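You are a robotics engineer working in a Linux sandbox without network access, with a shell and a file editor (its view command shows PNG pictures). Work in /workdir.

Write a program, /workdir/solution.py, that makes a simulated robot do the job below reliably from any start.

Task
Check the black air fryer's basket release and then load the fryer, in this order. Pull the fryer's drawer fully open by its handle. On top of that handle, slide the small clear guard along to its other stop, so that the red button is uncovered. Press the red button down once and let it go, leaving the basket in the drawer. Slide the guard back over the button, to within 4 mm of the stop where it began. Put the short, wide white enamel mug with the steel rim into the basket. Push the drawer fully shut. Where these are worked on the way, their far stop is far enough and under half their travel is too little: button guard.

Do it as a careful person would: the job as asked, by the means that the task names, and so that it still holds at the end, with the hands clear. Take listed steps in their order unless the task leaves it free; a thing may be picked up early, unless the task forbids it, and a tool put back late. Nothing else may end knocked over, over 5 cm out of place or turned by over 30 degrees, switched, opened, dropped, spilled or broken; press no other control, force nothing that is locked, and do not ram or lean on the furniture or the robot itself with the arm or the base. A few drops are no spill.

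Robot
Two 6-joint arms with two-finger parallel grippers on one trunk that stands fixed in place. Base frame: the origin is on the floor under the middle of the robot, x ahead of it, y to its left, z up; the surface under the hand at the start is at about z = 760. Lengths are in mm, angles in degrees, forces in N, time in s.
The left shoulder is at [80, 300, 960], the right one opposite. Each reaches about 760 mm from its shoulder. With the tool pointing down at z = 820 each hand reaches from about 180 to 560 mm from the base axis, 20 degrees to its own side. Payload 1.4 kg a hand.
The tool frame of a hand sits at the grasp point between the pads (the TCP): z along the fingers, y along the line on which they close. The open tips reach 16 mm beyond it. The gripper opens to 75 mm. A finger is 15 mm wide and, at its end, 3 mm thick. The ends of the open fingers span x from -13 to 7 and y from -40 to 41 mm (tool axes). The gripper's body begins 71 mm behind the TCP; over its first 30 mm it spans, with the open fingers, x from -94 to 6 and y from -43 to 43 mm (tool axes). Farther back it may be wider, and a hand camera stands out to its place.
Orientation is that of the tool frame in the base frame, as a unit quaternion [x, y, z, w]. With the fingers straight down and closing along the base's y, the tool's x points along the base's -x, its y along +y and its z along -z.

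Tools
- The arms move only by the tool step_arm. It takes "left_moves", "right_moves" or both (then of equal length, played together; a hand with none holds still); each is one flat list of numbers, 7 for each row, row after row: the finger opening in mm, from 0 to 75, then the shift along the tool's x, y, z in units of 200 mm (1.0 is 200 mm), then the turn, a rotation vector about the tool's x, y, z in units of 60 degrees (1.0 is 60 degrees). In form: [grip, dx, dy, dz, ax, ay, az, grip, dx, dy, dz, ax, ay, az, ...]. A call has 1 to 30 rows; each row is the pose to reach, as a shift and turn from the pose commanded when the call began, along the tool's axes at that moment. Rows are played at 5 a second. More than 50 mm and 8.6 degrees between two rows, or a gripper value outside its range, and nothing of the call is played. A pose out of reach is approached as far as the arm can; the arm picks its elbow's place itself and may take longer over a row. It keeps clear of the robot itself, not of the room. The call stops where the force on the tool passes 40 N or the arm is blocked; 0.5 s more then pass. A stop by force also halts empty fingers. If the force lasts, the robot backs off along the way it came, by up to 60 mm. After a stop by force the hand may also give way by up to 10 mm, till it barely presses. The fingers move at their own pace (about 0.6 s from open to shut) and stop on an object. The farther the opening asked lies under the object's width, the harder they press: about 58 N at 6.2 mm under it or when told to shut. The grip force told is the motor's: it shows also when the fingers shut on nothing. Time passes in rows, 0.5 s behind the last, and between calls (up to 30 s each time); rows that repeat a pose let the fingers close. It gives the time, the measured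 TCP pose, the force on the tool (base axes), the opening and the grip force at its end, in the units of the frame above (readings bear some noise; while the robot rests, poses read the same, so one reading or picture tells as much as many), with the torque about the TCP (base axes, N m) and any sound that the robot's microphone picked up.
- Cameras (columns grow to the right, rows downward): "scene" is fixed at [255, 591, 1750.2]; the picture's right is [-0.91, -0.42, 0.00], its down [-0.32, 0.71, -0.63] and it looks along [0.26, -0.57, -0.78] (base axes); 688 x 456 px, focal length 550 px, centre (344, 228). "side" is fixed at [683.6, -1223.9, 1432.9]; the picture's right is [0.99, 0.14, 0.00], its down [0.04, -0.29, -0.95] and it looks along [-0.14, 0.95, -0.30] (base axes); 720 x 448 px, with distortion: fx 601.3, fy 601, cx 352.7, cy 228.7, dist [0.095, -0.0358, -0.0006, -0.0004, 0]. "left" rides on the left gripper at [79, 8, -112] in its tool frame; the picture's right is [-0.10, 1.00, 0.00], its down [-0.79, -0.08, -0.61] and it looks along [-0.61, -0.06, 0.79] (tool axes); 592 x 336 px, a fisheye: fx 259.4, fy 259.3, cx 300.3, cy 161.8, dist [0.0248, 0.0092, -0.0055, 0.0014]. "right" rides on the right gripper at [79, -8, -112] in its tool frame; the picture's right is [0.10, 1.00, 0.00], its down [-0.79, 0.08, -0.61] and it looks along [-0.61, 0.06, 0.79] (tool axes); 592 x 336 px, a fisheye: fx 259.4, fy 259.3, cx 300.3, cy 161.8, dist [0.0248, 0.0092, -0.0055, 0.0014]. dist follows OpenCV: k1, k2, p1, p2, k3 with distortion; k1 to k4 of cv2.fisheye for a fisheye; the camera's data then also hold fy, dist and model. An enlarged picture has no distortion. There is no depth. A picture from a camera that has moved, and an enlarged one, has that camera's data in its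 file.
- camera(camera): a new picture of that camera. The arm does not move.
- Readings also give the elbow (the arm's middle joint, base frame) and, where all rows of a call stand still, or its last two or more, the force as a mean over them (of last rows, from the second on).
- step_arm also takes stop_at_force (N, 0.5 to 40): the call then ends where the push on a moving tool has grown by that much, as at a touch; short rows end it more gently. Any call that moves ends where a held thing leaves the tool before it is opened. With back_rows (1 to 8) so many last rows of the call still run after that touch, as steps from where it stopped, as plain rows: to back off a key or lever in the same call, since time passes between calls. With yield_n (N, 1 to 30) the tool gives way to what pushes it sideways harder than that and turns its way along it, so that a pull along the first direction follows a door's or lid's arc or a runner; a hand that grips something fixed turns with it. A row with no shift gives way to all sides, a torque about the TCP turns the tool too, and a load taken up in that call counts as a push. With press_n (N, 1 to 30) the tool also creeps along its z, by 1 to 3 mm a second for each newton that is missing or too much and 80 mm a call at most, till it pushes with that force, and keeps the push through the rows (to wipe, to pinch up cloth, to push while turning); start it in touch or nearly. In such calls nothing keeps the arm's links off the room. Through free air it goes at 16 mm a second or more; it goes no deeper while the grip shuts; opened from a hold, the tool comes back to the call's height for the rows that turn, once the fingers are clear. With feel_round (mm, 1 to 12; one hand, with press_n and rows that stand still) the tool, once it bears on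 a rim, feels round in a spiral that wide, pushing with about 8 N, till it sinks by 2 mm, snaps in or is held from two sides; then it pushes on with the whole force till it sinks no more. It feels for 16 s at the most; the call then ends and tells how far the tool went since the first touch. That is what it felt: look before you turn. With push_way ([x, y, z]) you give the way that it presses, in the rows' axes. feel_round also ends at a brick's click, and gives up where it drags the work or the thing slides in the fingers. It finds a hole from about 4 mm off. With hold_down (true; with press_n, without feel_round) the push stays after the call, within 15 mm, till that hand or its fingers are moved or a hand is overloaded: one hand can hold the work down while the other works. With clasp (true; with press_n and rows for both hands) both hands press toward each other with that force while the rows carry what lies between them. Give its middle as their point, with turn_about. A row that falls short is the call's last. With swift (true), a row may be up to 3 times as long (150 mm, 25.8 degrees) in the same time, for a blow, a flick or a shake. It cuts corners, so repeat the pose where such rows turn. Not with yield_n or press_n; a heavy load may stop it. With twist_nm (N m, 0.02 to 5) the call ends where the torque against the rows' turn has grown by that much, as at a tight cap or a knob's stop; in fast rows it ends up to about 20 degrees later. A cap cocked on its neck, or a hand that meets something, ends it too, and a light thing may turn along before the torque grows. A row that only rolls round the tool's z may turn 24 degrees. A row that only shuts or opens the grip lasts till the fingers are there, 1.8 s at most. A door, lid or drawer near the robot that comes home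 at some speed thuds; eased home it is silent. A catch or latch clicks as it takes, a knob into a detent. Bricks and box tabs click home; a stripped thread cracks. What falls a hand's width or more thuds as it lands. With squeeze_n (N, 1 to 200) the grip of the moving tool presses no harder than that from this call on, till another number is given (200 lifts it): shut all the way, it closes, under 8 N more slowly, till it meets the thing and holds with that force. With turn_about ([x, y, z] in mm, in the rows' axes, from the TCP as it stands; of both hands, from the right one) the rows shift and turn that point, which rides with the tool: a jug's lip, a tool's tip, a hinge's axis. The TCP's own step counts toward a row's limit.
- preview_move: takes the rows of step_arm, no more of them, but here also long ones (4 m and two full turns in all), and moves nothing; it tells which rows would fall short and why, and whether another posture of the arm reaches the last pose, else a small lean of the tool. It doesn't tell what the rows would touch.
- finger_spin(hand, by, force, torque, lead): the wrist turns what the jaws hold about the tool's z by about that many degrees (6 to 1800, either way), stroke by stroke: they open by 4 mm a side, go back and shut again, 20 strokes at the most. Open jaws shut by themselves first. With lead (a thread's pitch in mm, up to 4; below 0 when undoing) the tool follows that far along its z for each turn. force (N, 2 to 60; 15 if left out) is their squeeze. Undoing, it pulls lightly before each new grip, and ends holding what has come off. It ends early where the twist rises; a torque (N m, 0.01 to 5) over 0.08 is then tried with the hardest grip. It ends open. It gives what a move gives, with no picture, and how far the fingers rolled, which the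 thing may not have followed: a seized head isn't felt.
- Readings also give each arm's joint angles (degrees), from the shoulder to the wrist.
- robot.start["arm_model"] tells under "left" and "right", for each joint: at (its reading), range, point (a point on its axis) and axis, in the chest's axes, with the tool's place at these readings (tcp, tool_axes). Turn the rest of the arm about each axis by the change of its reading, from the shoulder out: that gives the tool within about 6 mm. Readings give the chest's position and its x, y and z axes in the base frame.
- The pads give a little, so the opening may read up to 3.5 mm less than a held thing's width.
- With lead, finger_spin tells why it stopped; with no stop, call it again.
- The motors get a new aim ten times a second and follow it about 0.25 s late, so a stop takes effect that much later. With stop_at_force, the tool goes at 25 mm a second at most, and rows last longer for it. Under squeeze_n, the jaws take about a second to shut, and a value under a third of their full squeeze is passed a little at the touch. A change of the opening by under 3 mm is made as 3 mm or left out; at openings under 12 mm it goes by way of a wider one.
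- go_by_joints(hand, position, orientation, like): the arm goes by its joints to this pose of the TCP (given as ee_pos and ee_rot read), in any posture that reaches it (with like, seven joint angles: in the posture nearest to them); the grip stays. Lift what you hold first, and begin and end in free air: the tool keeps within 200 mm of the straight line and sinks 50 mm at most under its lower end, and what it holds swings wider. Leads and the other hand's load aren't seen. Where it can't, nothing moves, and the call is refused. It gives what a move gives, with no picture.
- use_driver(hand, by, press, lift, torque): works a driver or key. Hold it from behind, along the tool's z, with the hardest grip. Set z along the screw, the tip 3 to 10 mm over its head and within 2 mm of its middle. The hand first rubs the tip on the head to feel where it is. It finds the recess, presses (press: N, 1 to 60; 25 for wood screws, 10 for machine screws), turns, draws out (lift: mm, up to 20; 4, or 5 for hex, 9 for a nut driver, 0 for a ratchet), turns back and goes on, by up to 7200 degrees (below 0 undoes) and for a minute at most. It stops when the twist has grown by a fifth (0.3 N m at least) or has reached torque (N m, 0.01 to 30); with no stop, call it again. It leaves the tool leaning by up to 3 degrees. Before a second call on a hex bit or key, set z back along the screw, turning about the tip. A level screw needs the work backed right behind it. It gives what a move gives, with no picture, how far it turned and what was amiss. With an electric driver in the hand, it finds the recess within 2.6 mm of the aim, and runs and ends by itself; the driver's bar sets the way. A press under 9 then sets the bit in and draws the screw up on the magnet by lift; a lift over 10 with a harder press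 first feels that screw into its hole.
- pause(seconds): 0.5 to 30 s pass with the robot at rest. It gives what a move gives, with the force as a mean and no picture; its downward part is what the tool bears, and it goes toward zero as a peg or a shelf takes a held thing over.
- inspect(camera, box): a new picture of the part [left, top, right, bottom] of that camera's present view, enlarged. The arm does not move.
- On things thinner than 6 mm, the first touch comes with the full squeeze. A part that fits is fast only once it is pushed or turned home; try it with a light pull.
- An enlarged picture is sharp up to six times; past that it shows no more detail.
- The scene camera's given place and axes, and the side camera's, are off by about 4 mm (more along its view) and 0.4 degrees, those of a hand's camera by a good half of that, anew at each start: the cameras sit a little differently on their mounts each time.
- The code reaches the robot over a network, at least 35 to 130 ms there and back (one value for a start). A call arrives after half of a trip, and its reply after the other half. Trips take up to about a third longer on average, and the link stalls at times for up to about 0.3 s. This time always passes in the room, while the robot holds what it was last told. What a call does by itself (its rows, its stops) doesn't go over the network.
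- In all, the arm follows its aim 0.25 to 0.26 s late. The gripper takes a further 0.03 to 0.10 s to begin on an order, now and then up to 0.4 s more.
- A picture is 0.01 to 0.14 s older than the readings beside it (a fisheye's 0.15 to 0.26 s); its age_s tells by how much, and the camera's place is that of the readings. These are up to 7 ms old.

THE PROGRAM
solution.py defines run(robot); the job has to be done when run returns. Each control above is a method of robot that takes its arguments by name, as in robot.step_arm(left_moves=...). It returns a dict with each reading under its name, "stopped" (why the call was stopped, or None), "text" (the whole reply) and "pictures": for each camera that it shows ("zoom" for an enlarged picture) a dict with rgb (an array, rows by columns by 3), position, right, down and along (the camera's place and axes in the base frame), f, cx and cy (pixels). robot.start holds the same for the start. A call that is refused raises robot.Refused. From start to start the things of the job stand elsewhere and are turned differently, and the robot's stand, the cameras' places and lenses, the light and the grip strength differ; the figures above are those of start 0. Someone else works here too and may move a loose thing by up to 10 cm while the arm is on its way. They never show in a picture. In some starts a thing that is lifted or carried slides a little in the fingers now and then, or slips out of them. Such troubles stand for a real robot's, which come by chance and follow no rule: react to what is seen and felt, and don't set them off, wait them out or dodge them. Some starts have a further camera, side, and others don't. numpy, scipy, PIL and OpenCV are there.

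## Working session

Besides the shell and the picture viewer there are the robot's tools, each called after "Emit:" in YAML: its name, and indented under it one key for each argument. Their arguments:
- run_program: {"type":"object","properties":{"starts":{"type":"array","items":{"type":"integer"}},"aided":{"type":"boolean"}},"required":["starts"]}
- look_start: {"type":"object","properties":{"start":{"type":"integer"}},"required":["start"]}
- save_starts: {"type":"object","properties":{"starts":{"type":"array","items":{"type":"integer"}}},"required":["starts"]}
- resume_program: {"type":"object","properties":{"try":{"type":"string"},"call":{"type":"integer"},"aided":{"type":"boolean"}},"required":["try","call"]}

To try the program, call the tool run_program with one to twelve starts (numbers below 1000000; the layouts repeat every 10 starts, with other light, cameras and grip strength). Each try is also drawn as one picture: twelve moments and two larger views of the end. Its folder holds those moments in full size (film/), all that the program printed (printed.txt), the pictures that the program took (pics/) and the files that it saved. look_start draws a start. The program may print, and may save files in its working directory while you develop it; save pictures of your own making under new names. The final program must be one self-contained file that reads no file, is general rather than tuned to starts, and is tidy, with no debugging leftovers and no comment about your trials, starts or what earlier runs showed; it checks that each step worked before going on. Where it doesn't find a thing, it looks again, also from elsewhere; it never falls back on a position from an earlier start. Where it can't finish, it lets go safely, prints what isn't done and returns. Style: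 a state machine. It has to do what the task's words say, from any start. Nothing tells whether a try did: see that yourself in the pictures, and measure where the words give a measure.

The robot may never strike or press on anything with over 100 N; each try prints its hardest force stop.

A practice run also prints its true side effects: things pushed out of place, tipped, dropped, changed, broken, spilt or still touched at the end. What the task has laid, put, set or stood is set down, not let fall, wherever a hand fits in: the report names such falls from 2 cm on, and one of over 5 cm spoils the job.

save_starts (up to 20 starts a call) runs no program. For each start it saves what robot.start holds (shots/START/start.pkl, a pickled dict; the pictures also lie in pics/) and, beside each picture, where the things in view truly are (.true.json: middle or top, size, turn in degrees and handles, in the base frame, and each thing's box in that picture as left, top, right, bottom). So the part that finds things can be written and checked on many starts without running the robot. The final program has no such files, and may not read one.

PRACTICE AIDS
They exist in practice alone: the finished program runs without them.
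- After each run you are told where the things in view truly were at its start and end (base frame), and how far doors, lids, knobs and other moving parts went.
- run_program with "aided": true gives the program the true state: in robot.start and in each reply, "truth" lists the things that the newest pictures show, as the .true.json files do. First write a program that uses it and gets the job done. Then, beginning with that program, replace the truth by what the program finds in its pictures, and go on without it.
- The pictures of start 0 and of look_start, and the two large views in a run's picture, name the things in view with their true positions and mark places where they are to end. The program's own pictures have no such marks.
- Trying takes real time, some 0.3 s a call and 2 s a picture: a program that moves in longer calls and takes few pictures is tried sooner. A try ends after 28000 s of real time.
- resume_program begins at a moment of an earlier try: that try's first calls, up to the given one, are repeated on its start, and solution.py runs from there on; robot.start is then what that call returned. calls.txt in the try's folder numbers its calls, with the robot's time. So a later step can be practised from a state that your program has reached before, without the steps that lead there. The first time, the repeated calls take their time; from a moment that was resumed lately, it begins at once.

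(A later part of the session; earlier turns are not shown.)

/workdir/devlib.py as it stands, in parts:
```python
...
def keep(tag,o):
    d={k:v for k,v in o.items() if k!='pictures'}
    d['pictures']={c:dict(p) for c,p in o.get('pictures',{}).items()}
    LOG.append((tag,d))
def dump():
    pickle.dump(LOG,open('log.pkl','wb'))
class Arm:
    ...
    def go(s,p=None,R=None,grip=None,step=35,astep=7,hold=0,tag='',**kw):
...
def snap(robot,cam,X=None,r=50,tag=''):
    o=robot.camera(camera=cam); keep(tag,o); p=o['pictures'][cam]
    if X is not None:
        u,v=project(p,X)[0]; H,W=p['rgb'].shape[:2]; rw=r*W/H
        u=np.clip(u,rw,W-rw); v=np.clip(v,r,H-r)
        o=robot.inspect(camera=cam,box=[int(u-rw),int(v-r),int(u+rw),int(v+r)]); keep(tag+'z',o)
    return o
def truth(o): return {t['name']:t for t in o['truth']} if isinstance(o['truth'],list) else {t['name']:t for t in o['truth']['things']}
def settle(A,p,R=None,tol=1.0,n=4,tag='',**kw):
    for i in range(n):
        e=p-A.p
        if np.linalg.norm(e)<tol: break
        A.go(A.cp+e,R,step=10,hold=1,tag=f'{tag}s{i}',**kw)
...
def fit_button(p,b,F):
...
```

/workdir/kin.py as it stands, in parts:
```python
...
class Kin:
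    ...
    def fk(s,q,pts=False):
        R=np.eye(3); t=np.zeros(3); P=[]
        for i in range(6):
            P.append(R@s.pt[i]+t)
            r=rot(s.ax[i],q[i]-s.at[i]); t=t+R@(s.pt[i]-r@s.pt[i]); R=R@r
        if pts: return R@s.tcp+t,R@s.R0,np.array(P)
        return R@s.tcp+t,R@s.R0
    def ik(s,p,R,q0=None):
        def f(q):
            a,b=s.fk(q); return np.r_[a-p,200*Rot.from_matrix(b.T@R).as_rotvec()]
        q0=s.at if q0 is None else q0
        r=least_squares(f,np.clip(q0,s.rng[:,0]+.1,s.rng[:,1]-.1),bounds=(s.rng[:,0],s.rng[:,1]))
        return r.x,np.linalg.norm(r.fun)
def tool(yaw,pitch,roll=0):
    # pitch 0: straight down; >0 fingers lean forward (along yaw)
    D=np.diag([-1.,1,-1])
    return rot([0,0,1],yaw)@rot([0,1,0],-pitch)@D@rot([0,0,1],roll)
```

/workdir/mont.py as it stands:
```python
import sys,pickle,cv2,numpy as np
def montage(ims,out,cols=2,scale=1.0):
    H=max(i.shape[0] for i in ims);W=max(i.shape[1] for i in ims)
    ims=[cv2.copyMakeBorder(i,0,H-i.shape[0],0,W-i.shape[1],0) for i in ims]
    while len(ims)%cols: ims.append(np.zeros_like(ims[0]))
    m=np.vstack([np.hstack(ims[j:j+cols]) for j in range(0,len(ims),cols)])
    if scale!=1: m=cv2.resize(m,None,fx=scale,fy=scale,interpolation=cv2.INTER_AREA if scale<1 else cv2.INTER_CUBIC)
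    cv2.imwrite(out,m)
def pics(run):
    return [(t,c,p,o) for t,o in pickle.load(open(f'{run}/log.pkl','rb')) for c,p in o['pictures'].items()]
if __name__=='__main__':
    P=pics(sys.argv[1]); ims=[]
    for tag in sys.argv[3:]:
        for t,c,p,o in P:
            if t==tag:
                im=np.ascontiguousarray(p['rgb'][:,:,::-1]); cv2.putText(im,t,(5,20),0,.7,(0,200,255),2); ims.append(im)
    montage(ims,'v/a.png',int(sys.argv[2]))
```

Emit:
run_program:
  starts: [3]
  aided: true

```text
start 3: the program ran to its end; ended at 44 s after 72 calls; force stops 0; side effects: fryer drawer is still touched; fryer guard is still touched; picture: runs/005_start3/film.png
truly, at the start (base frame, mm): air fryer drawer middle [646.0, 165.0, 864.0], slid to 0.0 (shut 0.0, open 235.0); button guard middle [578.0, 118.0, 956.0], slid to 0.0 (shut 0.0, open 22.0); basket release button middle [579.0, 119.0, 950.0], slid to -0.0 (shut 0.0, open 5.0); enamel mug middle [331.0, -221.0, 799.0], turned 35.0 degrees; butcher paper sheet middle [540.0, -366.0, 760.0], its own corners [[522.0, -217.0, 760.0], [420.0, -456.0, 761.0], [559.0, -515.0, 761.0], [660.0, -276.0, 760.0]], 100% lying open; tape dispenser middle [584.0, 438.0, 801.0], turned 43.0 degrees; tape drum middle [597.0, 450.0, 825.0], turned to -0.0 degrees (shut 0.0, open 360.0); narrow heat tape roll middle [595.0, 453.0, 824.0], turned 43.0 degrees; tumbler lid middle [542.0, -62.0, 768.0], turned -70.0 degrees; seam tape middle [675.0, -185.0, 806.0], turned -55.0 degrees; air fryer timer dial middle [633.0, 156.0, 1045.0], turned to 0.0 degrees (shut 0.0, open 300.0); fryer basket middle [710.0, 210.0, 866.0], turned -145.0 degrees; steel tumbler middle [689.0, -131.0, 802.0], turned -63.0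 degrees; air fryer middle [713.0, 212.0, 912.0], turned -145.0 degrees; tumbler transfer paper middle [695.0, -133.0, 806.0], its own corners [[634.0, -183.0, 838.0], [650.0, -201.0, 806.0], [781.0, -128.0, 812.0], [763.0, -106.0, 839.0]], 30% lying open; green silicone wrap hook bar middle [725.0, -266.0, 764.0], turned 95.0 degrees
truly, at the end (base frame, mm): air fryer drawer middle [471.0, 43.0, 864.0], slid to 213.3 (shut 0.0, open 235.0); button guard middle [391.0, -13.0, 956.0], slid to 14.6 (shut 0.0, open 22.0); basket release button middle [404.0, -4.0, 950.0], slid to -0.0 (shut 0.0, open 5.0); enamel mug middle [331.0, -221.0, 799.0], turned 35.0 degrees; air fryer basket top [535.0, 87.0, 807.0], turned -145.0 degrees; basket catch middle [445.0, 24.0, 941.0], slid to -0.0 (shut 0.0, open 12.0); fryer basket middle [535.0, 87.0, 866.0], turned -145.0 degrees; tape dispenser middle [584.0, 438.0, 801.0], turned 43.0 degrees; tape drum middle [597.0, 450.0, 825.0], turned to -0.0 degrees (shut 0.0, open 360.0); narrow heat tape roll middle [595.0, 453.0, 824.0], turned 43.0 degrees; tumbler lid middle [542.0, -62.0, 768.0], turned -70.0 degrees; air fryer timer dial middle [633.0, 156.0, 1045.0], turned to 0.0 degrees (shut 0.0, open 300.0); air fryer middle [712.0, 212.0, 912.0], turned -145.0 degrees; air fryer temperature dial middle [677.0, 185.0, 1066.0], turned to 0.0 degrees (shut 0.0, open 240.0); steel tumbler middle [689.0, -131.0, 802.0], turned -63.0 degrees; oven glove middle [292.0, 621.0, 774.0], turned -86.0 degrees
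truly, parts that move: air fryer drawer slides from 0 (shut) to 235 (open) mm: 0 at the start, 0 to 235 on the way, 213.3 at the end; button guard slides from 0 (shut) to 22 (open) mm: 0 at the start, 0 to 22 on the way, 14.6 at the end; basket release button slides from 0 (shut) to 5 (open) mm: -0 at the start, -0 to -0 on the way, -0 at the end; tape drum turns from 0 (shut) to 360 (open) degrees: -0 at the start, -0 to -0 on the way, -0 at the end; air fryer timer dial turns from 0 (shut) to 300 (open) degrees: 0 at the start, 0 to 0 on the way, 0 at the end; air fryer temperature dial turns from 0 (shut) to 240 (open) degrees: 0 at the start, 0 to 0 on the way, 0 at the end; green silicone wrap hasp turns from 0 (shut) to -80 (open) degrees: 128 at the start, 128 to 128 on the way, 128 at the end; basket catch slides from 0 (shut) to 12 (open) mm: -0 at the start, -0 to -0 on the way, -0 at the end
 ] e [4.4 2.  1. ] F [ 3.2  1.4 -1.4] w 59.5 
g1 [327.  -55.6 993.2] e [-2.2  0.3 -1.8] F [-6.1 -3.9 -3.8] w 59.5 
g2 [380.  -19.2 987.3] e [-1.   0.4  0.9] F [-4.  -2.9 -1.7] w 51.5 
seen [-3.1  1.4  1.8]
g3s0 [378.9 -20.3 969.7] e [0.2 0.4 2.4] F [-0.6  0.8  2. ] w 51.5 
g3s1 [378.5 -20.7 967.4] e [ 1.  -0.1  1.6] F [0.7 1.4 0.5] w 51.5 
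g3s2 [378.  -20.2 967.5] e [ 1.3 -0.   0.9] F [0.6 0.5 0. ] w 51.5 
seen [-4.5  0.6  1.5]
pinch [377.  -19.4 966.5] e [ 0.3  0.8 -0.1] F [-1.2 -1.1 -0.5] w 37.4 
    pinch [235.0, 0.1, -0.0, -0.0]
sl [376.8 -19.3 966.7] e [3.8 3.5 0.1] F [3.9 3.5 1.5] w 37.4 
     [235.0, 0.1, -0.0, -0.0]
sl [373.9 -20.7 967. ] e [4.6 4.6 0.4] F [5.9 4.2 2.8] w 37.1 
     [235.0, 3.4, -0.0, -0.0]
sl [370.1 -23.2 966.7] e [4.4 4.7 0.1] F [4.7 4.  2.2] w 37.1 
     [235.0, 7.7, -0.0, -0.0]
sl [366.7 -25.6 967. ] e [4.7 4.9 0.4] F [6.2 3.9 1.7] w 37.1 
     [235.0, 12.2, -0.0, -0.0]
sl [362.6 -30.9 965.1] e [ 4.3  2.2 -1.5] F [ 0.  -1.1  0.7] w 32.6 stopped in row 2 (right hand): the held thing left the tool; the commanded pose is now the measured one
     [235.0, 15.7, -0.0, -0.0]
sl [361.9 -31.6 965.3] e [3.  1.9 0.2] F [3.8 3.9 2. ] w 32.6 
     [235.0, 16.7, -0.0, -0.0]
sl [359.  -33.6 965.2] e [3.8 2.5 0.1] F [4.2 3.7 1.8] w 32.6 
     [235.0, 20.2, -0.0, -0.0]
sl [356.9 -34.7 965. ] e [ 5.4  3.9 -0.1] F [7.3 4.7 1.5] w 32.6 
     [235.0, 22.0, -0.0, -0.0]
sb [357.1 -34.6 964.7] e [ 1.9  1.5 -0.4] F [-1.1 -2.5 -0.3] w 32.6 
     [235.0, 22.0, -0.0, -0.0]
sb [357.9 -35.  964.8] e [-1.  -1.5 -0.3] F [-3.4 -3.4  0.9] w 32.6 
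     [235.0, 22.0, -0.0, -0.0]
sb [359.7 -33.6 964.7] e [-2.9 -2.7 -0.4] F [-4.3 -4.6  0.3] w 32.6 
     [235.0, 20.0, -0.0, -0.0]
sb [363.3 -31.  964.9] e [-3.  -2.7 -0.2] F [-3.4 -3.5  0.1] w 32.6 
     [235.0, 15.3, -0.0, -0.0]
sb [364.3 -30.5 965. ] e [-5.7 -4.8 -0.1] F [-3.9 -4.1 -0.4] w 32.6 
     [235.0, 14.7, -0.0, -0.0]
sb [365.5 -29.7 965. ] e [-8.2 -6.5 -0.1] F [-5.3 -4.7  0.3] w 32.6 
     [233.8, 14.6, -0.0, -0.0]
sb [368.6 -28.  965. ] e [-8.7 -7.4 -0.1] F [-5.  -4.7 -0.6] w 32.6 
     [230.5, 14.6, -0.0, -0.0]
sb [371.1 -26.1 964.9] e [-9.9 -8.1 -0.2] F [-4.7 -4.3  0.7] w 32.6 
     [227.3, 14.6, -0.0, -0.0]
sb [375.3 -23.4 964.9] e [-9.4 -8.  -0.2] F [-5.5 -4.3  0.6] w 32.6 
     [222.2, 14.6, -0.0, -0.0]
sb [380.  -20.3 965.1] e [-8.4 -7.5  0. ] F [-4.8 -5.3  0.6] w 32.6 
     [216.8, 14.6, -0.0, -0.0]
sb [382.8 -18.4 965.4] e [-9.3 -8.1  0.3] F [-5.2 -3.8 -0.2] w 32.6 
     [213.3, 14.6, -0.0, -0.0]
```

```bash
cd /workdir; python3 mont.py runs/005_start3 3 handz tipsz g3sz pinchz slidz sbackz
```

```text
(no output)
```

View /workdir/v/a.png

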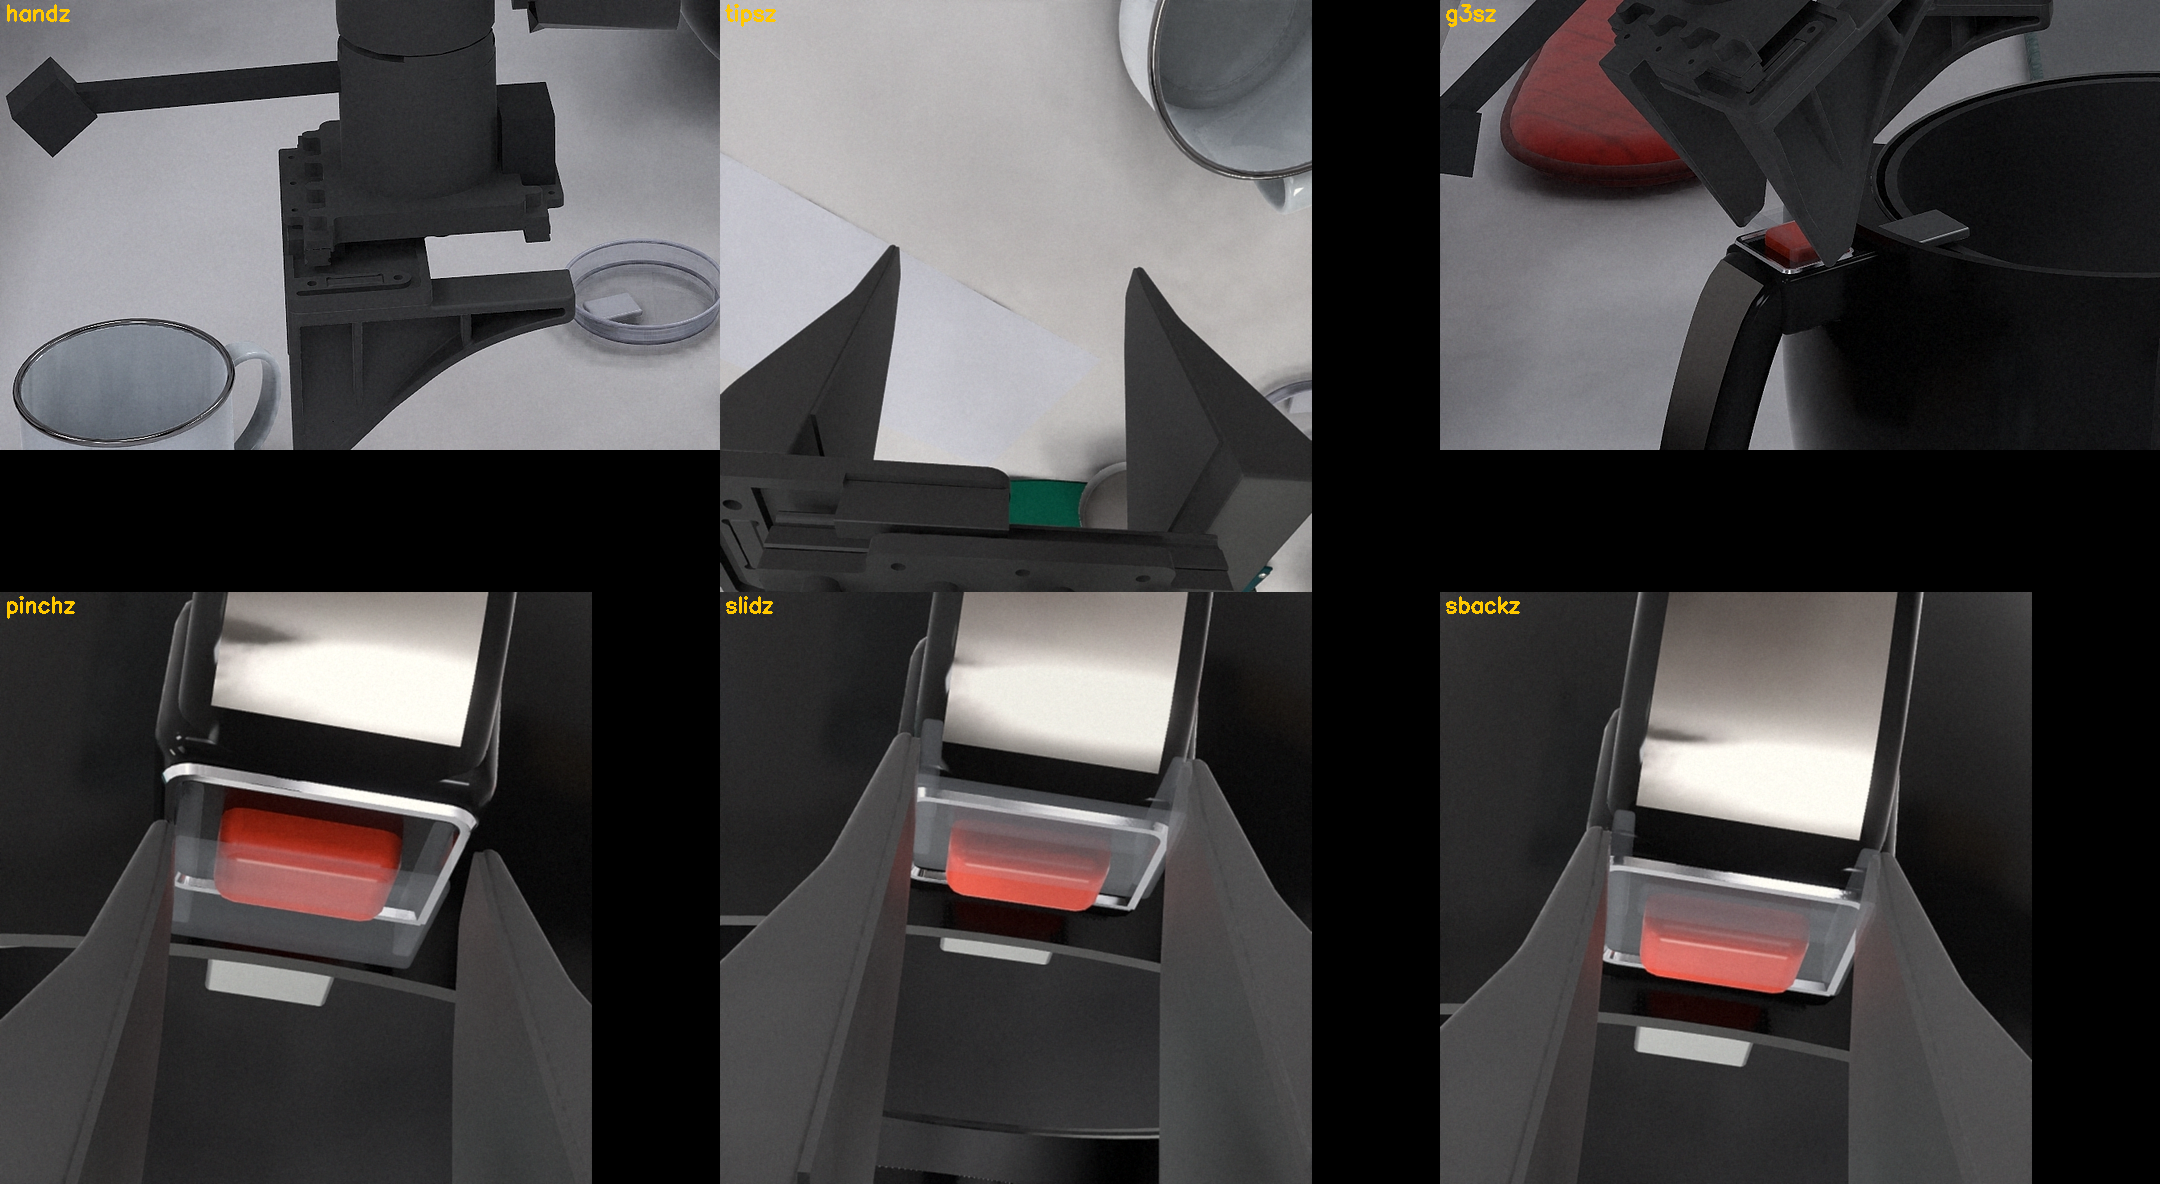

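```bash
cd /workdir; cat > geo.py <<'EOF'
from kin import *
def hand_balls(w):
    B=[]
    for s in(-1,1):
        for x,z,t,r in((0,12,2,4),(-3,0,3,5),(2,-15,5,5),(-16,-15,4,5),(1,-35,8,7),(-30,-35,6,6),(0,-55,12,8),(-30,-55,12,8),(-55,-55,10,8),(-90,-58,10,8),(-72,-57,10,8)):
            B.append([x,s*(w/2+t),z,r])
        for x in(-4,-30,-58,-84):
            for z in(-80,-92): B.append([x,s*33,z,11])
    for x in(-4,-84):
        for y in(-11,11): B.append([x,y,-80,11])
    for z in(-115,-145,-175): B.append([-44,0,z,31])
    for x in(0,20,40,60): B.append([x,0,-125,8])
    B.append([88,0,-123,22])
    return np.array(B,float)
def box2(a,b): return np.hypot(np.maximum(a,0),np.maximum(b,0))+np.minimum(np.maximum(a,b),0)
def clear(P):
    # P in frame u,v,z, origin basket centre (z absolute)
    u,v,z=P[...,0],P[...,1],P[...,2]; r=np.hypot(u,v)
    rin=88+7*np.clip((z-807)/130,0,1)
    d=box2(np.maximum(rin-r,r-107),z-938)
    ang=np.abs(np.degrees(np.arctan2(v,-u)))
    d=np.minimum(d,box2(np.maximum(np.maximum(100-r,r-143),np.radians(ang-56)*r),z-948))
    d=np.minimum(d,box2(np.maximum(np.abs(u+159)-22,np.abs(v)-21),z-962))
    d=np.minimum(d,box2(np.maximum(np.abs(u+195)-25,np.abs(v)-19),z-945))
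    d=np.minimum(d,box2(np.hypot(u-239,v)-95,z-1020)-47)
    return d
def mug_balls():
    return np.array([[36*np.cos(t),36*np.sin(t),z,5.5] for t in np.radians(np.arange(0,360,30)) for z in(-4,-38,-71)])
EOF
cat > search.py <<'EOF'
from geo import *
import pickle
from scipy.optimize import minimize
s=pickle.load(open('shots/0/start.pkl','rb'))
Ks={h:Kin(s,h) for h in('left','right')}
U=np.array([np.cos(np.radians(35)),np.sin(np.radians(35)),0]); F=np.c_[U,[-U[1],U[0],0],[0,0,1]]
HB=hand_balls(30); MB=mug_balls()
np.set_printoptions(precision=0,suppress=True,linewidth=200)
for b in([629,69],[629,119],[629,169],[579,69],[579,119]):
  c=np.r_[b,0]-76*U
  for h,K in Ks.items():
    base=K.pt[0]; az=np.degrees(np.arctan2(c[1]-base[1],c[0]-base[0]))
    res=[]
    for side in(-1,1):
     for dy in(-70,0,70):
      def state(x):
        R=tool(x[0],x[1]); m=c+F@[x[2],x[3],885]; p=m-side*40*R[:,1]+[0,0,-2]
        return p,R,m
      def cons(x):
        p,R,m=state(x); a,Rb=K.fk(x[5:])
        return np.r_[a-p,100*Rot.from_matrix(Rb.T@R).as_rotvec()]
      def ineq(x):
        p,R,m=state(x)
        return np.r_[clear((p+HB[:,:3]@R.T-c)@F)-HB[:,3],88-42-np.hypot(x[2],x[3]+1e-6)]-x[4]
      x0=np.r_[az+dy,20,-5,5,0,np.zeros(6)]; x0[5:]=K.ik(*state(x0)[:2])[0]
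      bd=[(None,None),(-20,60),(None,None),(None,None),(None,None)]+[(a+4,bb-4) for a,bb in K.rng]; bd[7]=(24,170)
      r=minimize(lambda x:-x[4],x0,bounds=bd,constraints=[dict(type='eq',fun=cons),dict(type='ineq',fun=ineq)],method='SLSQP',options=dict(maxiter=80))
      if np.abs(cons(r.x)).max()<1 and ineq(r.x).min()>-.5: res.append((r.x[4],side,r.x))
    res.sort(key=lambda t:-t[0])
    for t in res[:2]: print(b,h,'dist %.0f az %.0f'%(np.hypot(*(c-base)[:2]),az),'clear %.0f'%t[0],'side',t[1],'yaw-az %.0f'%(t[2][0]-az),t[2][1:4],t[2][5:])
EOF
time python3 search.py
```

```text
[629, 69] left dist 576 az -28 clear 23 side 1 yaw-az -19 [22. 17. 16.] [ 29.  67.  24.  68.  83. -17.]
[629, 69] left dist 576 az -28 clear 23 side 1 yaw-az -19 [22. 17. 16.] [ 29.  67.  24.  68.  83. -17.]
[629, 69] right dist 602 az 33 clear 6 side -1 yaw-az -28 [ 31. -40.  -1.] [ 38.  67.  24.  62. 106.  30.]
[629, 69] right dist 602 az 33 clear 6 side 1 yaw-az -23 [ 23. -26.  30.] [33. 67. 24. 68. 99. 21.]
[629, 119] left dist 554 az -24 clear 25 side 1 yaw-az -50 [18. 20.  8.] [ 24.  66.  24.  78.  76. -49.]
[629, 119] left dist 554 az -24 clear 25 side 1 yaw-az -50 [18. 20.  8.] [ 24.  66.  24.  78.  76. -49.]
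[629, 119] right dist 631 az 37 clear 4 side 1 yaw-az 10 [ 32. -37.  19.] [ 34.  68.  24.  56.  83. -11.]
[629, 119] right dist 631 az 37 clear 0 side 1 yaw-az 23 [ 37. -36.  -3.] [ 30.  69.  24.  54.  72. -25.]
[629, 169] left dist 536 az -19 clear 25 side -1 yaw-az -26 [ 18. -18.  11.] [ 16.  66.  24.  74.  81. -28.]
[629, 169] left dist 536 az -19 clear 25 side -1 yaw-az -26 [ 18. -18.  11.] [ 16.  66.  24.  74.  81. -28.]
[629, 169] right dist 662 az 40 clear -8 side 1 yaw-az -1 [ 34. -51.  15.] [38. 68. 24. 53. 89. -1.]
[629, 169] right dist 662 az 40 clear -9 side -1 yaw-az -9 [ 36. -52. -16.] [44. 69. 24. 52. 98. 11.]
[579, 69] left dist 533 az -31 clear 25 side -1 yaw-az -15 [ 17. -17.  11.] [ 28.  62.  33.  69.  85. -18.]
[579, 69] left dist 533 az -31 clear 25 side -1 yaw-az -18 [ 17. -16.  12.] [ 28.  63.  30.  71.  84. -21.]
[579, 69] right dist 561 az 35 clear 13 side 1 yaw-az -36 [ 13. -21.  25.] [34. 66. 24. 79. 98. 34.]
[579, 69] right dist 561 az 35 clear 13 side -1 yaw-az 36 [ 13. -21. -25.] [ 37.  66.  24.  79.  82. -34.]
[579, 119] left dist 509 az -26 clear 25 side -1 yaw-az -21 [ 17. -17.  12.] [ 23.  52.  50.  62.  83. -24.]
[579, 119] left dist 509 az -26 clear 25 side -1 yaw-az -31 [ 17. -15.  14.] [ 23.  55.  45.  66.  81. -33.]
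[579, 119] right dist 591 az 39 clear 7 side -1 yaw-az 23 [ 20. -27. -28.] [ 40.  66.  24.  71.  82. -21.]
[579, 119] right dist 591 az 39 clear 7 side 1 yaw-az -31 [ 21. -27.  28.] [ 40.  66.  24.  72. 101.  30.]
real	0m10.261s
user	0m9.567s
sys	0m0.095s
```

```bash
cd /workdir
cat > exp3.py <<'EOF'
def run(robot):
    import builtins,io,contextlib
    np.set_printoptions(precision=1,suppress=True,linewidth=200)
    with open('out.txt','w') as f, contextlib.redirect_stdout(f): run2(robot)
def run2(robot):
    T=truth(robot.start); b=np.array(T['basket release button']['handles'][0])
    u=np.array([np.cos(np.radians(35)),np.sin(np.radians(35)),0]); z=np.array([0,0,1.]); v=np.cross(z,u); F=np.c_[u,v,z]
    A=Arm(robot,'right'); keep('start',robot.start)
    def st(o):
        T=truth(o); print('      ',[T.get(k,{}).get('now') for k in('air fryer drawer','button guard','basket release button','basket catch')],T['basket release button']['centre'])
    def look(tag):
        o=snap(robot,'right',b,35,tag); st(o)
        e=fit_button(o['pictures']['zoom'],b,F); print('      seen',(e-b)@F); return e
    try:
        snap(robot,'right',A.p,80,'tips'); snap(robot,'left',robot.start['left_ee_pos'],80,'ltips')
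        snap(robot,'scene',b-15*z,38,'sb0')
        A.go(A.cp+[0,0,90],tool(0,20),tag='up')
        A.go(b-130*u+15*z,tool(35,50),tag='v2'); look('v2')
        A.go(b-100*u-55*z,tool(35,62),tag='v3');snap(robot,'right',b-20*u-40*z,80,'v3')
        A.go(b-42*u-62*z,tag='at',hold=1,step=15)
        A.go(grip=0,tag='shut',hold=3)
        for i in range(4): A.go(A.cp-5*u,step=3,tag='crack')
        A.go(A.cp-228*u,step=15,tag='pull')
        A.go(A.cp+10*u,step=15,tag='relax')
        A.go(grip=60,tag='open',hold=2)
        A.go(A.cp-50*u,tag='back')
        b=b-235*u
        R=tool(35,30); tip=R@[5,0,16]
        A.go(b-70*u+40*z,R,tag='g1')
        A.go(b-3*u+30*z-tip,grip=52,tag='g2',hold=1); e=look('shut0')
        settle(A,e-0*u-2*z-tip,tag='g3'); e=look('g3')
        A.go(grip=0,hold=6,squeeze_n=15,tag='pinch'); look('pinch')
        A.go(A.cp-32*u,step=3,tag='sl'); look('slid')
        A.go(A.cp+6*u,step=3,tag='rel')
        A.go(grip=50,hold=2,tag='op')
        A.go(A.cp+32*z+22*u,tag='up'); e=look('open0')
        A.go(grip=0,hold=4,squeeze_n=40,tag='cl')
        settle(A,e+2*u+6*z-tip,tag='p'); e=look('pre')
        for i in range(9):
            A.go(A.cp-2.5*z,step=3,tag='press'); o=robot.inspect(camera='right',box=[240,105,360,185]); keep(f'press{i}',o); st(o)
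        A.go(A.cp+45*z,tag='lift'); e=look('lift')
        A.go(grip=52,hold=2)
        settle(A,e-22*u-2*z-tip,tag='g4',n=5); look('g4')
        A.go(grip=0,hold=6,squeeze_n=15,tag='pinch'); look('pinch2')
        for i in range(8):
            A.go(A.cp+4*u,step=3,tag='sb'); o=robot.inspect(camera='right',box=[240,105,360,185]); keep(f'sb{i}',o); st(o)
        A.go(A.cp-5*u,step=3,tag='rel')
        A.go(grip=50,hold=2,tag='op')
        A.go(A.cp+32*z,tag='up'); e=look('shut1')
    finally: dump()
EOF
cat kin.py devlib.py exp3.py > solution.py
```

```text
(no output)
```

Emit:
run_program:
  starts: [2,5]
  aided: true

```text
start 2: the program ran to its end; ended at 86 s after 102 calls; force stops 0; side effects: none; picture: runs/006_start2/film.png
truly, at the start (base frame, mm): air fryer drawer middle [696.0, 215.0, 864.0], slid to 0.0 (shut 0.0, open 235.0); button guard middle [628.0, 168.0, 956.0], slid to 0.0 (shut 0.0, open 22.0); basket release button middle [629.0, 169.0, 950.0], slid to -0.0 (shut 0.0, open 5.0); enamel mug middle [281.0, -230.0, 799.0], turned -98.0 degrees; butcher paper sheet middle [590.0, -316.0, 760.0], its own corners [[572.0, -167.0, 760.0], [470.0, -406.0, 761.0], [609.0, -465.0, 761.0], [710.0, -226.0, 760.0]], 100% lying open; tape dispenser middle [634.0, 488.0, 801.0], turned 43.0 degrees; tape drum middle [647.0, 500.0, 825.0], turned to -0.0 degrees (shut 0.0, open 360.0); narrow heat tape roll middle [645.0, 503.0, 824.0], turned 43.0 degrees; air fryer timer dial middle [683.0, 206.0, 1045.0], turned to 0.0 degrees (shut 0.0, open 300.0); tumbler lid middle [592.0, -12.0, 768.0], turned -70.0 degrees; seam tape middle [725.0, -135.0, 806.0], turned -55.0 degrees; trivet middle [630.0, -570.0, 769.0], turned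 -85.0 degrees; air fryer middle [763.0, 262.0, 912.0], turned -145.0 degrees; air fryer temperature dial middle [727.0, 235.0, 1066.0], turned to 0.0 degrees (shut 0.0, open 240.0); oven glove middle [342.0, 671.0, 774.0], turned -86.0 degrees; steel tumbler middle [739.0, -81.0, 802.0], turned -63.0 degrees
truly, at the end (base frame, mm): air fryer drawer middle [504.0, 80.0, 864.0], slid to 234.9 (shut 0.0, open 235.0); button guard middle [436.0, 32.0, 956.0], slid to 0.0 (shut 0.0, open 22.0); basket release button middle [437.0, 33.0, 950.0], slid to -0.0 (shut 0.0, open 5.0); enamel mug middle [281.0, -230.0, 799.0], turned -98.0 degrees; air fryer basket top [568.0, 125.0, 807.0], turned -145.0 degrees; basket catch middle [477.0, 61.0, 941.0], slid to -0.0 (shut 0.0, open 12.0); fryer basket middle [568.0, 125.0, 866.0], turned -145.0 degrees; tumbler lid middle [592.0, -12.0, 768.0], turned -70.0 degrees; air fryer timer dial middle [683.0, 206.0, 1045.0], turned to 0.0 degrees (shut 0.0, open 300.0); tape dispenser middle [634.0, 488.0, 801.0], turned 43.0 degrees; tape drum middle [647.0, 500.0, 825.0], turned to -0.0 degrees (shut 0.0, open 360.0); narrow heat tape roll middle [645.0, 503.0, 824.0], turned 43.0 degrees; air fryer temperature dial middle [727.0, 235.0, 1066.0], turned to 0.0 degrees (shut 0.0, open 240.0); air fryer middle [762.0, 262.0, 912.0], turned -145.0 degrees; steel tumbler middle [739.0, -81.0, 802.0], turned -63.0 degrees; tumbler transfer paper middle [745.0, -83.0, 806.0], its own corners [[684.0, -133.0, 838.0], [700.0, -151.0, 806.0], [831.0, -78.0, 812.0], [813.0, -56.0, 839.0]], 30% lying open
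truly, parts that move: air fryer drawer slides from 0 (shut) to 235 (open) mm: 0 at the start, 0 to 235 on the way, 234.9 at the end; button guard slides from 0 (shut) to 22 (open) mm: 0 at the start, 0 to 22 on the way, 0 at the end; basket release button slides from 0 (shut) to 5 (open) mm: -0 at the start, -0 to 1.8 on the way, -0 at the end; tape drum turns from 0 (shut) to 360 (open) degrees: -0 at the start, -0 to -0 on the way, -0 at the end; air fryer timer dial turns from 0 (shut) to 300 (open) degrees: 0 at the start, 0 to 0 on the way, 0 at the end; air fryer temperature dial turns from 0 (shut) to 240 (open) degrees: 0 at the start, 0 to 0 on the way, 0 at the end; green silicone wrap hasp turns from 0 (shut) to -80 (open) degrees: 128 at the start, 128 to 128 on the way, 128 at the end; basket catch slides from 0 (shut) to 12 (open) mm: -0 at the start, -0 to 4.6 on the way, -0 at the end

start 5: the program ran to its end; ended at 72 s after 102 calls; force stops 0; side effects: none; picture: runs/006_start5/film.png
truly, at the start (base frame, mm): air fryer drawer middle [646.0, 115.0, 864.0], slid to 0.0 (shut 0.0, open 235.0); button guard middle [578.0, 68.0, 956.0], slid to 0.0 (shut 0.0, open 22.0); basket release button middle [579.0, 69.0, 950.0], slid to -0.0 (shut 0.0, open 5.0); enamel mug middle [380.0, -175.0, 799.0], turned 117.0 degrees; butcher paper sheet middle [540.0, -416.0, 760.0], its own corners [[522.0, -267.0, 760.0], [420.0, -506.0, 761.0], [559.0, -565.0, 761.0], [660.0, -326.0, 760.0]], 100% lying open; tape dispenser middle [584.0, 388.0, 801.0], turned 43.0 degrees; narrow heat tape roll middle [595.0, 403.0, 824.0], turned 43.0 degrees; tape drum middle [597.0, 400.0, 825.0], turned to -0.0 degrees (shut 0.0, open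 360.0); tumbler lid middle [542.0, -112.0, 768.0], turned -70.0 degrees; steel tumbler middle [689.0, -181.0, 802.0], turned -63.0 degrees; oven glove middle [292.0, 571.0, 774.0], turned -86.0 degrees; tumbler transfer paper middle [695.0, -183.0, 806.0], its own corners [[634.0, -233.0, 838.0], [650.0, -251.0, 806.0], [781.0, -178.0, 812.0], [763.0, -156.0, 839.0]], 30% lying open; air fryer timer dial middle [633.0, 106.0, 1045.0], turned to 0.0 degrees (shut 0.0, open 300.0); fryer basket middle [710.0, 160.0, 866.0], turned -145.0 degrees; green silicone wrap hook bar middle [725.0, -316.0, 764.0], turned 95.0 degrees; green silicone wrap middle [716.0, -201.0, 762.0], its own corners [[780.0, -301.0, 766.0], [764.0, -92.0, 766.0], [652.0, -100.0, 766.0], [669.0, -310.0, 766.0]], 100% lying open
truly, at the end (base frame, mm): air fryer drawer middle [454.0, -20.0, 864.0], slid to 234.9 (shut 0.0, open 235.0); button guard middle [385.0, -68.0, 956.0], slid to 0.0 (shut 0.0, open 22.0); basket release button middle [387.0, -67.0, 950.0], slid to -0.0 (shut 0.0, open 5.0); enamel mug middle [380.0, -175.0, 799.0], turned 117.0 degrees; air fryer basket top [517.0, 25.0, 807.0], turned -145.0 degrees; basket catch middle [427.0, -39.0, 941.0], slid to -0.0 (shut 0.0, open 12.0); fryer basket middle [517.0, 25.0, 866.0], turned -145.0 degrees; tape dispenser middle [584.0, 388.0, 801.0], turned 43.0 degrees; narrow heat tape roll middle [595.0, 403.0, 824.0], turned 43.0 degrees; tape drum middle [597.0, 400.0, 825.0], turned to -0.0 degrees (shut 0.0, open 360.0); tumbler lid middle [542.0, -112.0, 768.0], turned -70.0 degrees; air fryer timer dial middle [633.0, 106.0, 1045.0], turned to 0.0 degrees (shut 0.0, open 300.0); oven glove middle [292.0, 571.0, 774.0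], turned -86.0 degrees; air fryer middle [712.0, 162.0, 912.0], turned -145.0 degrees; air fryer temperature dial middle [677.0, 135.0, 1066.0], turned to 0.0 degrees (shut 0.0, open 240.0); steel tumbler middle [689.0, -181.0, 802.0], turned -63.0 degrees
truly, parts that move: air fryer drawer slides from 0 (shut) to 235 (open) mm: 0 at the start, 0 to 235 on the way, 234.9 at the end; button guard slides from 0 (shut) to 22 (open) mm: 0 at the start, 0 to 22 on the way, 0 at the end; basket release button slides from 0 (shut) to 5 (open) mm: -0 at the start, -0 to 1.8 on the way, -0 at the end; tape drum turns from 0 (shut) to 360 (open) degrees: -0 at the start, -0 to -0 on the way, -0 at the end; air fryer timer dial turns from 0 (shut) to 300 (open) degrees: 0 at the start, 0 to 0 on the way, 0 at the end; air fryer temperature dial turns from 0 (shut) to 240 (open) degrees: 0 at the start, 0 to 0 on the way, 0 at the end; green silicone wrap hasp turns from 0 (shut) to -80 (open) degrees: 128 at the start, 128 to 128 on the way, 128 at the end; basket catch slides from 0 (shut) to 12 (open) mm: -0 at the start, -0 to 4.5 on the way, -0 at the end
```

```bash
cd /workdir; for s in 2 5; do echo == $s; grep -v "^rel\|^op\|^up\|^back\|^g1" runs/006_start$s/out.txt | tail -n +12 | tr -s ' ' | tr '\n' '|' | sed 's/| \[/ [/g; s/| seen/ seen/g' | tr '|' '\n' | cut -c1-150; done | head -75
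```

```text
== 2
g2 [ 428.7 31.4 1004.9] e [-2.3 1. 3.5] F [-5.8 -4.5 -2.9] w 52.2  [235.0, 0.0, -0.0, -0.0] [437.0, 33.0, 950.0] seen [-0.7 -0.9 11.6]
g3s0 [434.6 31.2 983.7] e [-1.2 1.3 6.3] F [-0.1 1.9 1.8] w 52.2 
g3s1 [433.6 30.4 977.6] e [-1. 0.8 2.9] F [-1. 0.8 1.2] w 52.2 
g3s2 [433.3 30.7 978.7] e [-1.1 0.6 0.6] F [-4.5 -2.6 -2.4] w 52.2 
g3s3 [434. 30.7 980.9] e [-0.5 0.4 0.5] F [-3.9 -3.2 -2.2] w 52.2  [235.0, 0.0, -0.0, -0.0] [437.0, 33.0, 950.0] seen [-3.7 0.1 11.8]
pinch [433.2 30.9 982.1] e [-1.3 0.6 1.7] F [-0.8 -0.5 1. ] w 0.0  [235.0, 0.0, -0.0, -0.0] [437.0, 33.0, 950.0] seen [-4. 0.3 11.8]
sl [413.5 17.3 981.5] e [5.2 5.4 1.1] F [5.1 4.6 2.6] w 0.0  [235.0, 21.9, -0.0, -0.0] [437.0, 33.0, 950.0] seen [174.9 -2.3 -74.7] [235.0, 22.0, -0.0
cl [ 430.7 29. 1014.4] e [-0.6 1. 2. ] F [-2.3 -1.9 -1.1] w 0.0 
ps0 [437.3 34.1 992.2] e [-2.1 0.9 6.9] F [1. 1.6 0.7] w 0.0 
ps1 [439.1 34.3 987.8] e [-1.9 0.9 7.3] F [-1.1 0.1 1.2] w 0.0  [235.0, 22.0, -0.0, -0.0] [437.0, 33.0, 950.0] seen [4.5 0.2 8.3]
press [439.3 34.7 985. ] e [-1.7 1.3 7. ] F [-0.9 0.3 2.2] w 0.0  [235.0, 22.0, -0.0, -0.0] [437.0, 33.0, 950.0]
press [439.4 34.7 980.3] e [-1.6 1.3 4.8] F [-3.3 -2.8 -1.1] w 0.0  [235.0, 22.0, -0.0, -0.0] [437.0, 33.0, 950.0]
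press [441. 34.5 979.1] e [0. 1.1 6.1] F [0.4 1.4 1.5] w 0.0  [235.0, 22.0, -0.0, -0.0] [437.0, 33.0, 950.0]
press [441. 34.5 977. ] e [0. 1.1 6.5] F [1. 2.4 3.1] w 0.0  [235.0, 22.0, 0.5, 1.2] [437.0, 33.0, 950.0]
press [441.1 34.5 975.4] e [0.1 1.1 7.4] F [1.7 3. 4.4] w 0.0  [235.0, 22.0, 1.8, 4.6] [437.0, 33.0, 948.0]
press [440.5 34.5 972.1] e [-0.5 1.1 6.6] F [1.7 3.6 3.4] w 0.0  [235.0, 22.0, 1.6, 4.1] [435.0, 32.0, 945.0]
press [439.7 33.8 967. ] e [-1.3 0.4 4. ] F [2.5 2.5 4. ] w 0.0  [235.0, 22.0, 1.0, 2.5] [432.0, 30.0, 940.0]
press [441.3 35.2 966.1] e [0.3 1.8 5.6] F [3.5 3.1 3.2] w 0.0  [235.0, 22.0, 0.2, 0.4] [433.0, 31.0, 943.0]
press [443.1 37.1 962.7] e [2.1 3.7 4.7] F [3.3 3.4 3.5] w 0.0  [235.0, 22.0, -0.0, -0.0] [432.0, 30.0, 941.0]
lift [ 439.9 34.3 1007. ] e [-1.1 0.9 4. ] F [-8.6 -8.5 -5.7] w 0.0  [234.9, 22.0, -0.0, -0.0] [437.0, 34.0, 950.0] seen [ 3. -0.6 9.7] [ 440.1 34.1 1
g4s0 [420.5 19.6 969.4] e [ 1.3 -0.4 -5.3] F [4.8 3.4 1.4] w 52.0 
g4s1 [417.1 20.3 974.2] e [ 0.1 -0.7 -10.2] F [ 0.2 -0.8 -2.2] w 52.0 
g4s2 [419. 21.4 983.4] e [ 0.9 -0. -5.9] F [-0.2 -0.6 -2.7] w 52.0 
g4s3 [418.7 21.4 981.3] e [ 1.3 0.7 -3.6] F [4. 3.5 2.1] w 52.0 
g4s4 [417.6 20.2 977. ] e [ 0.6 0.2 -5.7] F [4.2 4.3 1.9] w 52.0  [234.9, 22.0, -0.0, -0.0] [437.0, 34.0, 950.0] seen [6.9 2.3 8.2]
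pinch [416.7 21.6 976.5] e [-0.3 1.6 -6.2] F [-0.2 -1.2 0. ] w 32.2  [234.9, 22.0, -0.0, -0.0] [437.0, 33.0, 950.0] seen [5.8 0.8 8.6]
sb [417. 21.6 976.4] e [-3.3 -0.6 -6.3] F [-4.4 -4.6 -0.3] w 32.2  [234.9, 22.0, -0.0, -0.0] [437.0, 33.0, 950.0]
sb [418.1 21.8 976.2] e [-5.5 -2.7 -6.5] F [-5.9 -4.9 1.3] w 32.2  [234.9, 21.3, -0.0, -0.0] [437.0, 33.0, 950.0]
sb [420.4 23.3 976.3] e [-6.4 -3.5 -6.4] F [-5. -5.1 -0.2] w 32.2  [234.9, 18.6, -0.0, -0.0] [437.0, 33.0, 950.0]
sb [424. 25.6 976.3] e [-6.1 -3.5 -6.4] F [-7. -7.3 -0.1] w 32.2  [234.9, 14.4, -0.0, -0.0] [437.0, 33.0, 950.0]
sb [427.1 28.1 976.4] e [-6.3 -3.3 -6.3] F [-5.1 -6.1 0.2] w 32.2  [234.9, 10.3, -0.0, -0.0] [437.0, 33.0, 950.0]
sb [430.2 30.6 976.6] e [-6.5 -3.1 -6.1] F [-5.8 -5. 0. ] w 32.2  [234.9, 6.3, -0.0, -0.0] [437.0, 33.0, 950.0]
sb [434. 33. 976.7] e [-5.9 -3. -6. ] F [-3.2 -3.5 0.5] w 32.2  [234.9, 1.7, -0.0, -0.0] [437.0, 33.0, 950.0]
sb [435.9 34.1 976.5] e [-7.3 -4.2 -6.2] F [-9.7 -8.2 -1. ] w 32.2  [234.9, -0.0, -0.0, -0.0] [437.0, 33.0, 950.0] [234.9, 0.0, -0.0, -0.0] [437.0, 33
== 5
g2 [ 380.1 -70.7 1003.1] e [-0.9 -1.1 1.7] F [-4.3 -3. -2.4] w 51.8  [235.0, 0.0, -0.0, -0.0] [386.0, -67.0, 950.0] seen [-7.6 4.7 13.8]
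g3s0 [375.4 -68.7 982. ] e [-0.1 -1.4 0.6] F [2.9 0.1 2.8] w 51.8 
g3s1 [374.9 -67.9 981.9] e [ 0.2 -0.8 -0.7] F [ 1.3 -0.3 0.7] w 51.8 
g3s2 [375. -68. 981.9] e [ 0.7 -0.4 -2. ] F [ 0.6 -0.3 -0.4] w 51.8 
g3s3 [374.8 -67.8 982. ] e [ 0.9 0.3 -3.1] F [ 1.5 -0.2 -1.3] w 51.8  [235.0, 0.0, -0.0, -0.0] [386.0, -67.0, 950.0] seen [-11. 5.4 14.3]
pinch [372. -66.2 982.1] e [-1.9 1.9 -3. ] F [2.8 1.2 1.9] w 28.0  [235.0, 0.0, -0.0, -0.0] [387.0, -67.0, 950.0] seen [-10.8 4. 14.4]
sl [353.1 -78.3 982.7] e [ 5.4 8.1 -2.4] F [ 8.4 4.9 -0.1] w 28.0  [235.0, 22.0, -0.0, -0.0] [387.0, -67.0, 950.0] seen [-4.9 4.4 13.8] [235.0, 22.0, 
cl [ 368.6 -70.3 1017.5] e [-2. 0. 0.4] F [-1.8 -1.8 -1.1] w 0.0 
ps0 [379.3 -64.7 993.1] e [-2.4 -0.1 4.5] F [-1.7 -0.3 0.8] w 0.0 
ps1 [381.1 -64.5 989.4] e [-1. -0.1 4.9] F [-0.7 0.5 2.3] w 0.0 
ps2 [379.3 -65.1 986.9] e [-1.4 -0.7 2.9] F [0.1 0.5 1.7] w 0.0 
ps3 [379.1 -64.9 987. ] e [-1.9 -1.1 0.9] F [-1.6 -0.9 -2.2] w 0.0  [235.0, 22.0, -0.0, -0.0] [387.0, -67.0, 950.0] seen [-3.3 4.4 10.7]
press [379.3 -64.2 987.1] e [-1.7 -0.4 3.5] F [-1.1 0. 0.9] w 0.0  [235.0, 22.0, -0.0, -0.0] [387.0, -67.0, 950.0]
press [380.6 -64.1 986.1] e [-0.4 -0.3 5. ] F [1.9 1.9 2.8] w 0.0  [235.0, 22.0, -0.0, -0.0] [387.0, -67.0, 950.0]
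press [380.7 -63.9 982.6] e [-0.3 -0.1 4. ] F [1.1 0.8 2.4] w 0.0  [235.0, 22.0, -0.0, -0.0] [387.0, -67.0, 950.0]
press [380.6 -63.8 980.9] e [-0.4 -0. 4.8] F [-1. -0.9 1.4] w 0.0  [235.0, 22.0, -0.0, -0.0] [387.0, -67.0, 950.0]
press [380.8 -63.6 978.5] e [-0.2 0.2 4.9] F [-0.1 -0.5 2.6] w 0.0  [235.0, 22.0, -0.0, -0.0] [387.0, -67.0, 950.0]
press [380.8 -63.7 977.9] e [-0.2 0.1 6.8] F [1.1 0.5 3. ] w 0.0  [235.0, 22.0, 0.5, 1.2] [387.0, -67.0, 950.0]
press [380.6 -64.1 975.9] e [-0.4 -0.3 7.3] F [-0.2 0.9 3.1] w 0.0  [235.0, 22.0, 1.8, 4.5] [386.0, -67.0, 948.0]
press [379.2 -64.8 971.9] e [-1.8 -1. 5.8] F [0.4 0.3 3.9] w 0.0  [235.0, 22.0, 0.6, 1.5] [384.0, -69.0, 944.0]
press [378.7 -64.8 969.6] e [-2.3 -1. 6. ] F [ 0. -0.2 4.3] w 0.0  [235.0, 22.0, 0.9, 2.1] [383.0, -69.0, 942.0]
lift [ 380.4 -62.6 1008. ] e [-0.6 1.2 -0.6] F [-5.6 -4.7 -4.2] w 0.0  [234.9, 22.0, -0.0, -0.0] [387.0, -67.0, 950.0] seen [-4.3 6. 9.5] [ 380.2 -62.
g4s0 [359.3 -77.9 976.7] e [-0. 1.4 -2.5] F [2.6 1.9 1.8] w 51.8 
g4s1 [359.4 -78.3 978.1] e [ 0.9 1.2 -3.2] F [ 3.5 1.7 -0.2] w 51.8 
g4s2 [359.1 -78.1 978.1] e [ 1.5 1.2 -4. ] F [ 1.7 0.3 -0.6] w 51.8  [234.9, 22.0, -0.0, -0.0] [387.0, -67.0, 950.0] seen [-1. 5.1 11.3]
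pinch [358. -77.6 980.7] e [ 0.4 1.7 -1.4] F [3. 1.6 1. ] w 31.9  [234.9, 22.0, -0.0, -0.0] [387.0, -67.0, 950.0] seen [-4.3 4.1 13. ]
sb [358.2 -77.6 980.4] e [-2.7 -0.6 -1.7] F [-3.1 -2.2 -0.3] w 31.9  [234.9, 22.0, -0.0, -0.0] [387.0, -67.0, 950.0]
sb [359.6 -75.8 980.2] e [-4.6 -1.1 -1.9] F [-6. -4.4 0.6] w 31.9  [234.9, 20.0, -0.0, -0.0] [387.0, -67.0, 950.0]
sb [363.5 -74.8 980.4] e [-3.9 -2.4 -1.7] F [-3.4 -2.4 -0.8] w 31.9  [234.9, 16.0, -0.0, -0.0] [387.0, -67.0, 950.0]
sb [366.2 -72.6 980.4] e [-4.5 -2.5 -1.7] F [-4. -2.4 0.3] w 31.9  [234.9, 12.9, -0.0, -0.0] [387.0, -67.0, 950.0]
sb [370. -70.3 980.3] e [-4. -2.5 -1.8] F [-4.2 -2.8 0.7] w 31.9  [234.9, 8.3, -0.0, -0.0] [387.0, -67.0, 950.0]
sb [373.3 -67.6 980.5] e [-4. -2.1 -1.6] F [-4.1 -2. 0.2] w 31.9  [234.9, 4.1, -0.0, -0.0] [387.0, -67.0, 950.0]
sb [376.8 -65.7 980.4] e [-3.8 -2.5 -1.7] F [-3.9 -2.8 -0.1] w 31.9  [234.9, 0.1, -0.0, -0.0] [387.0, -67.0, 950.0]
sb [377.7 -65.6 980.3] e [-6.1 -4.7 -1.8] F [-4.9 -3.5 -0.1] w 31.9  [234.9, -0.0, -0.0, -0.0] [387.0, -67.0, 950.0] [234.9, 0.0, -0.0, -0.0] [387.0, 
```

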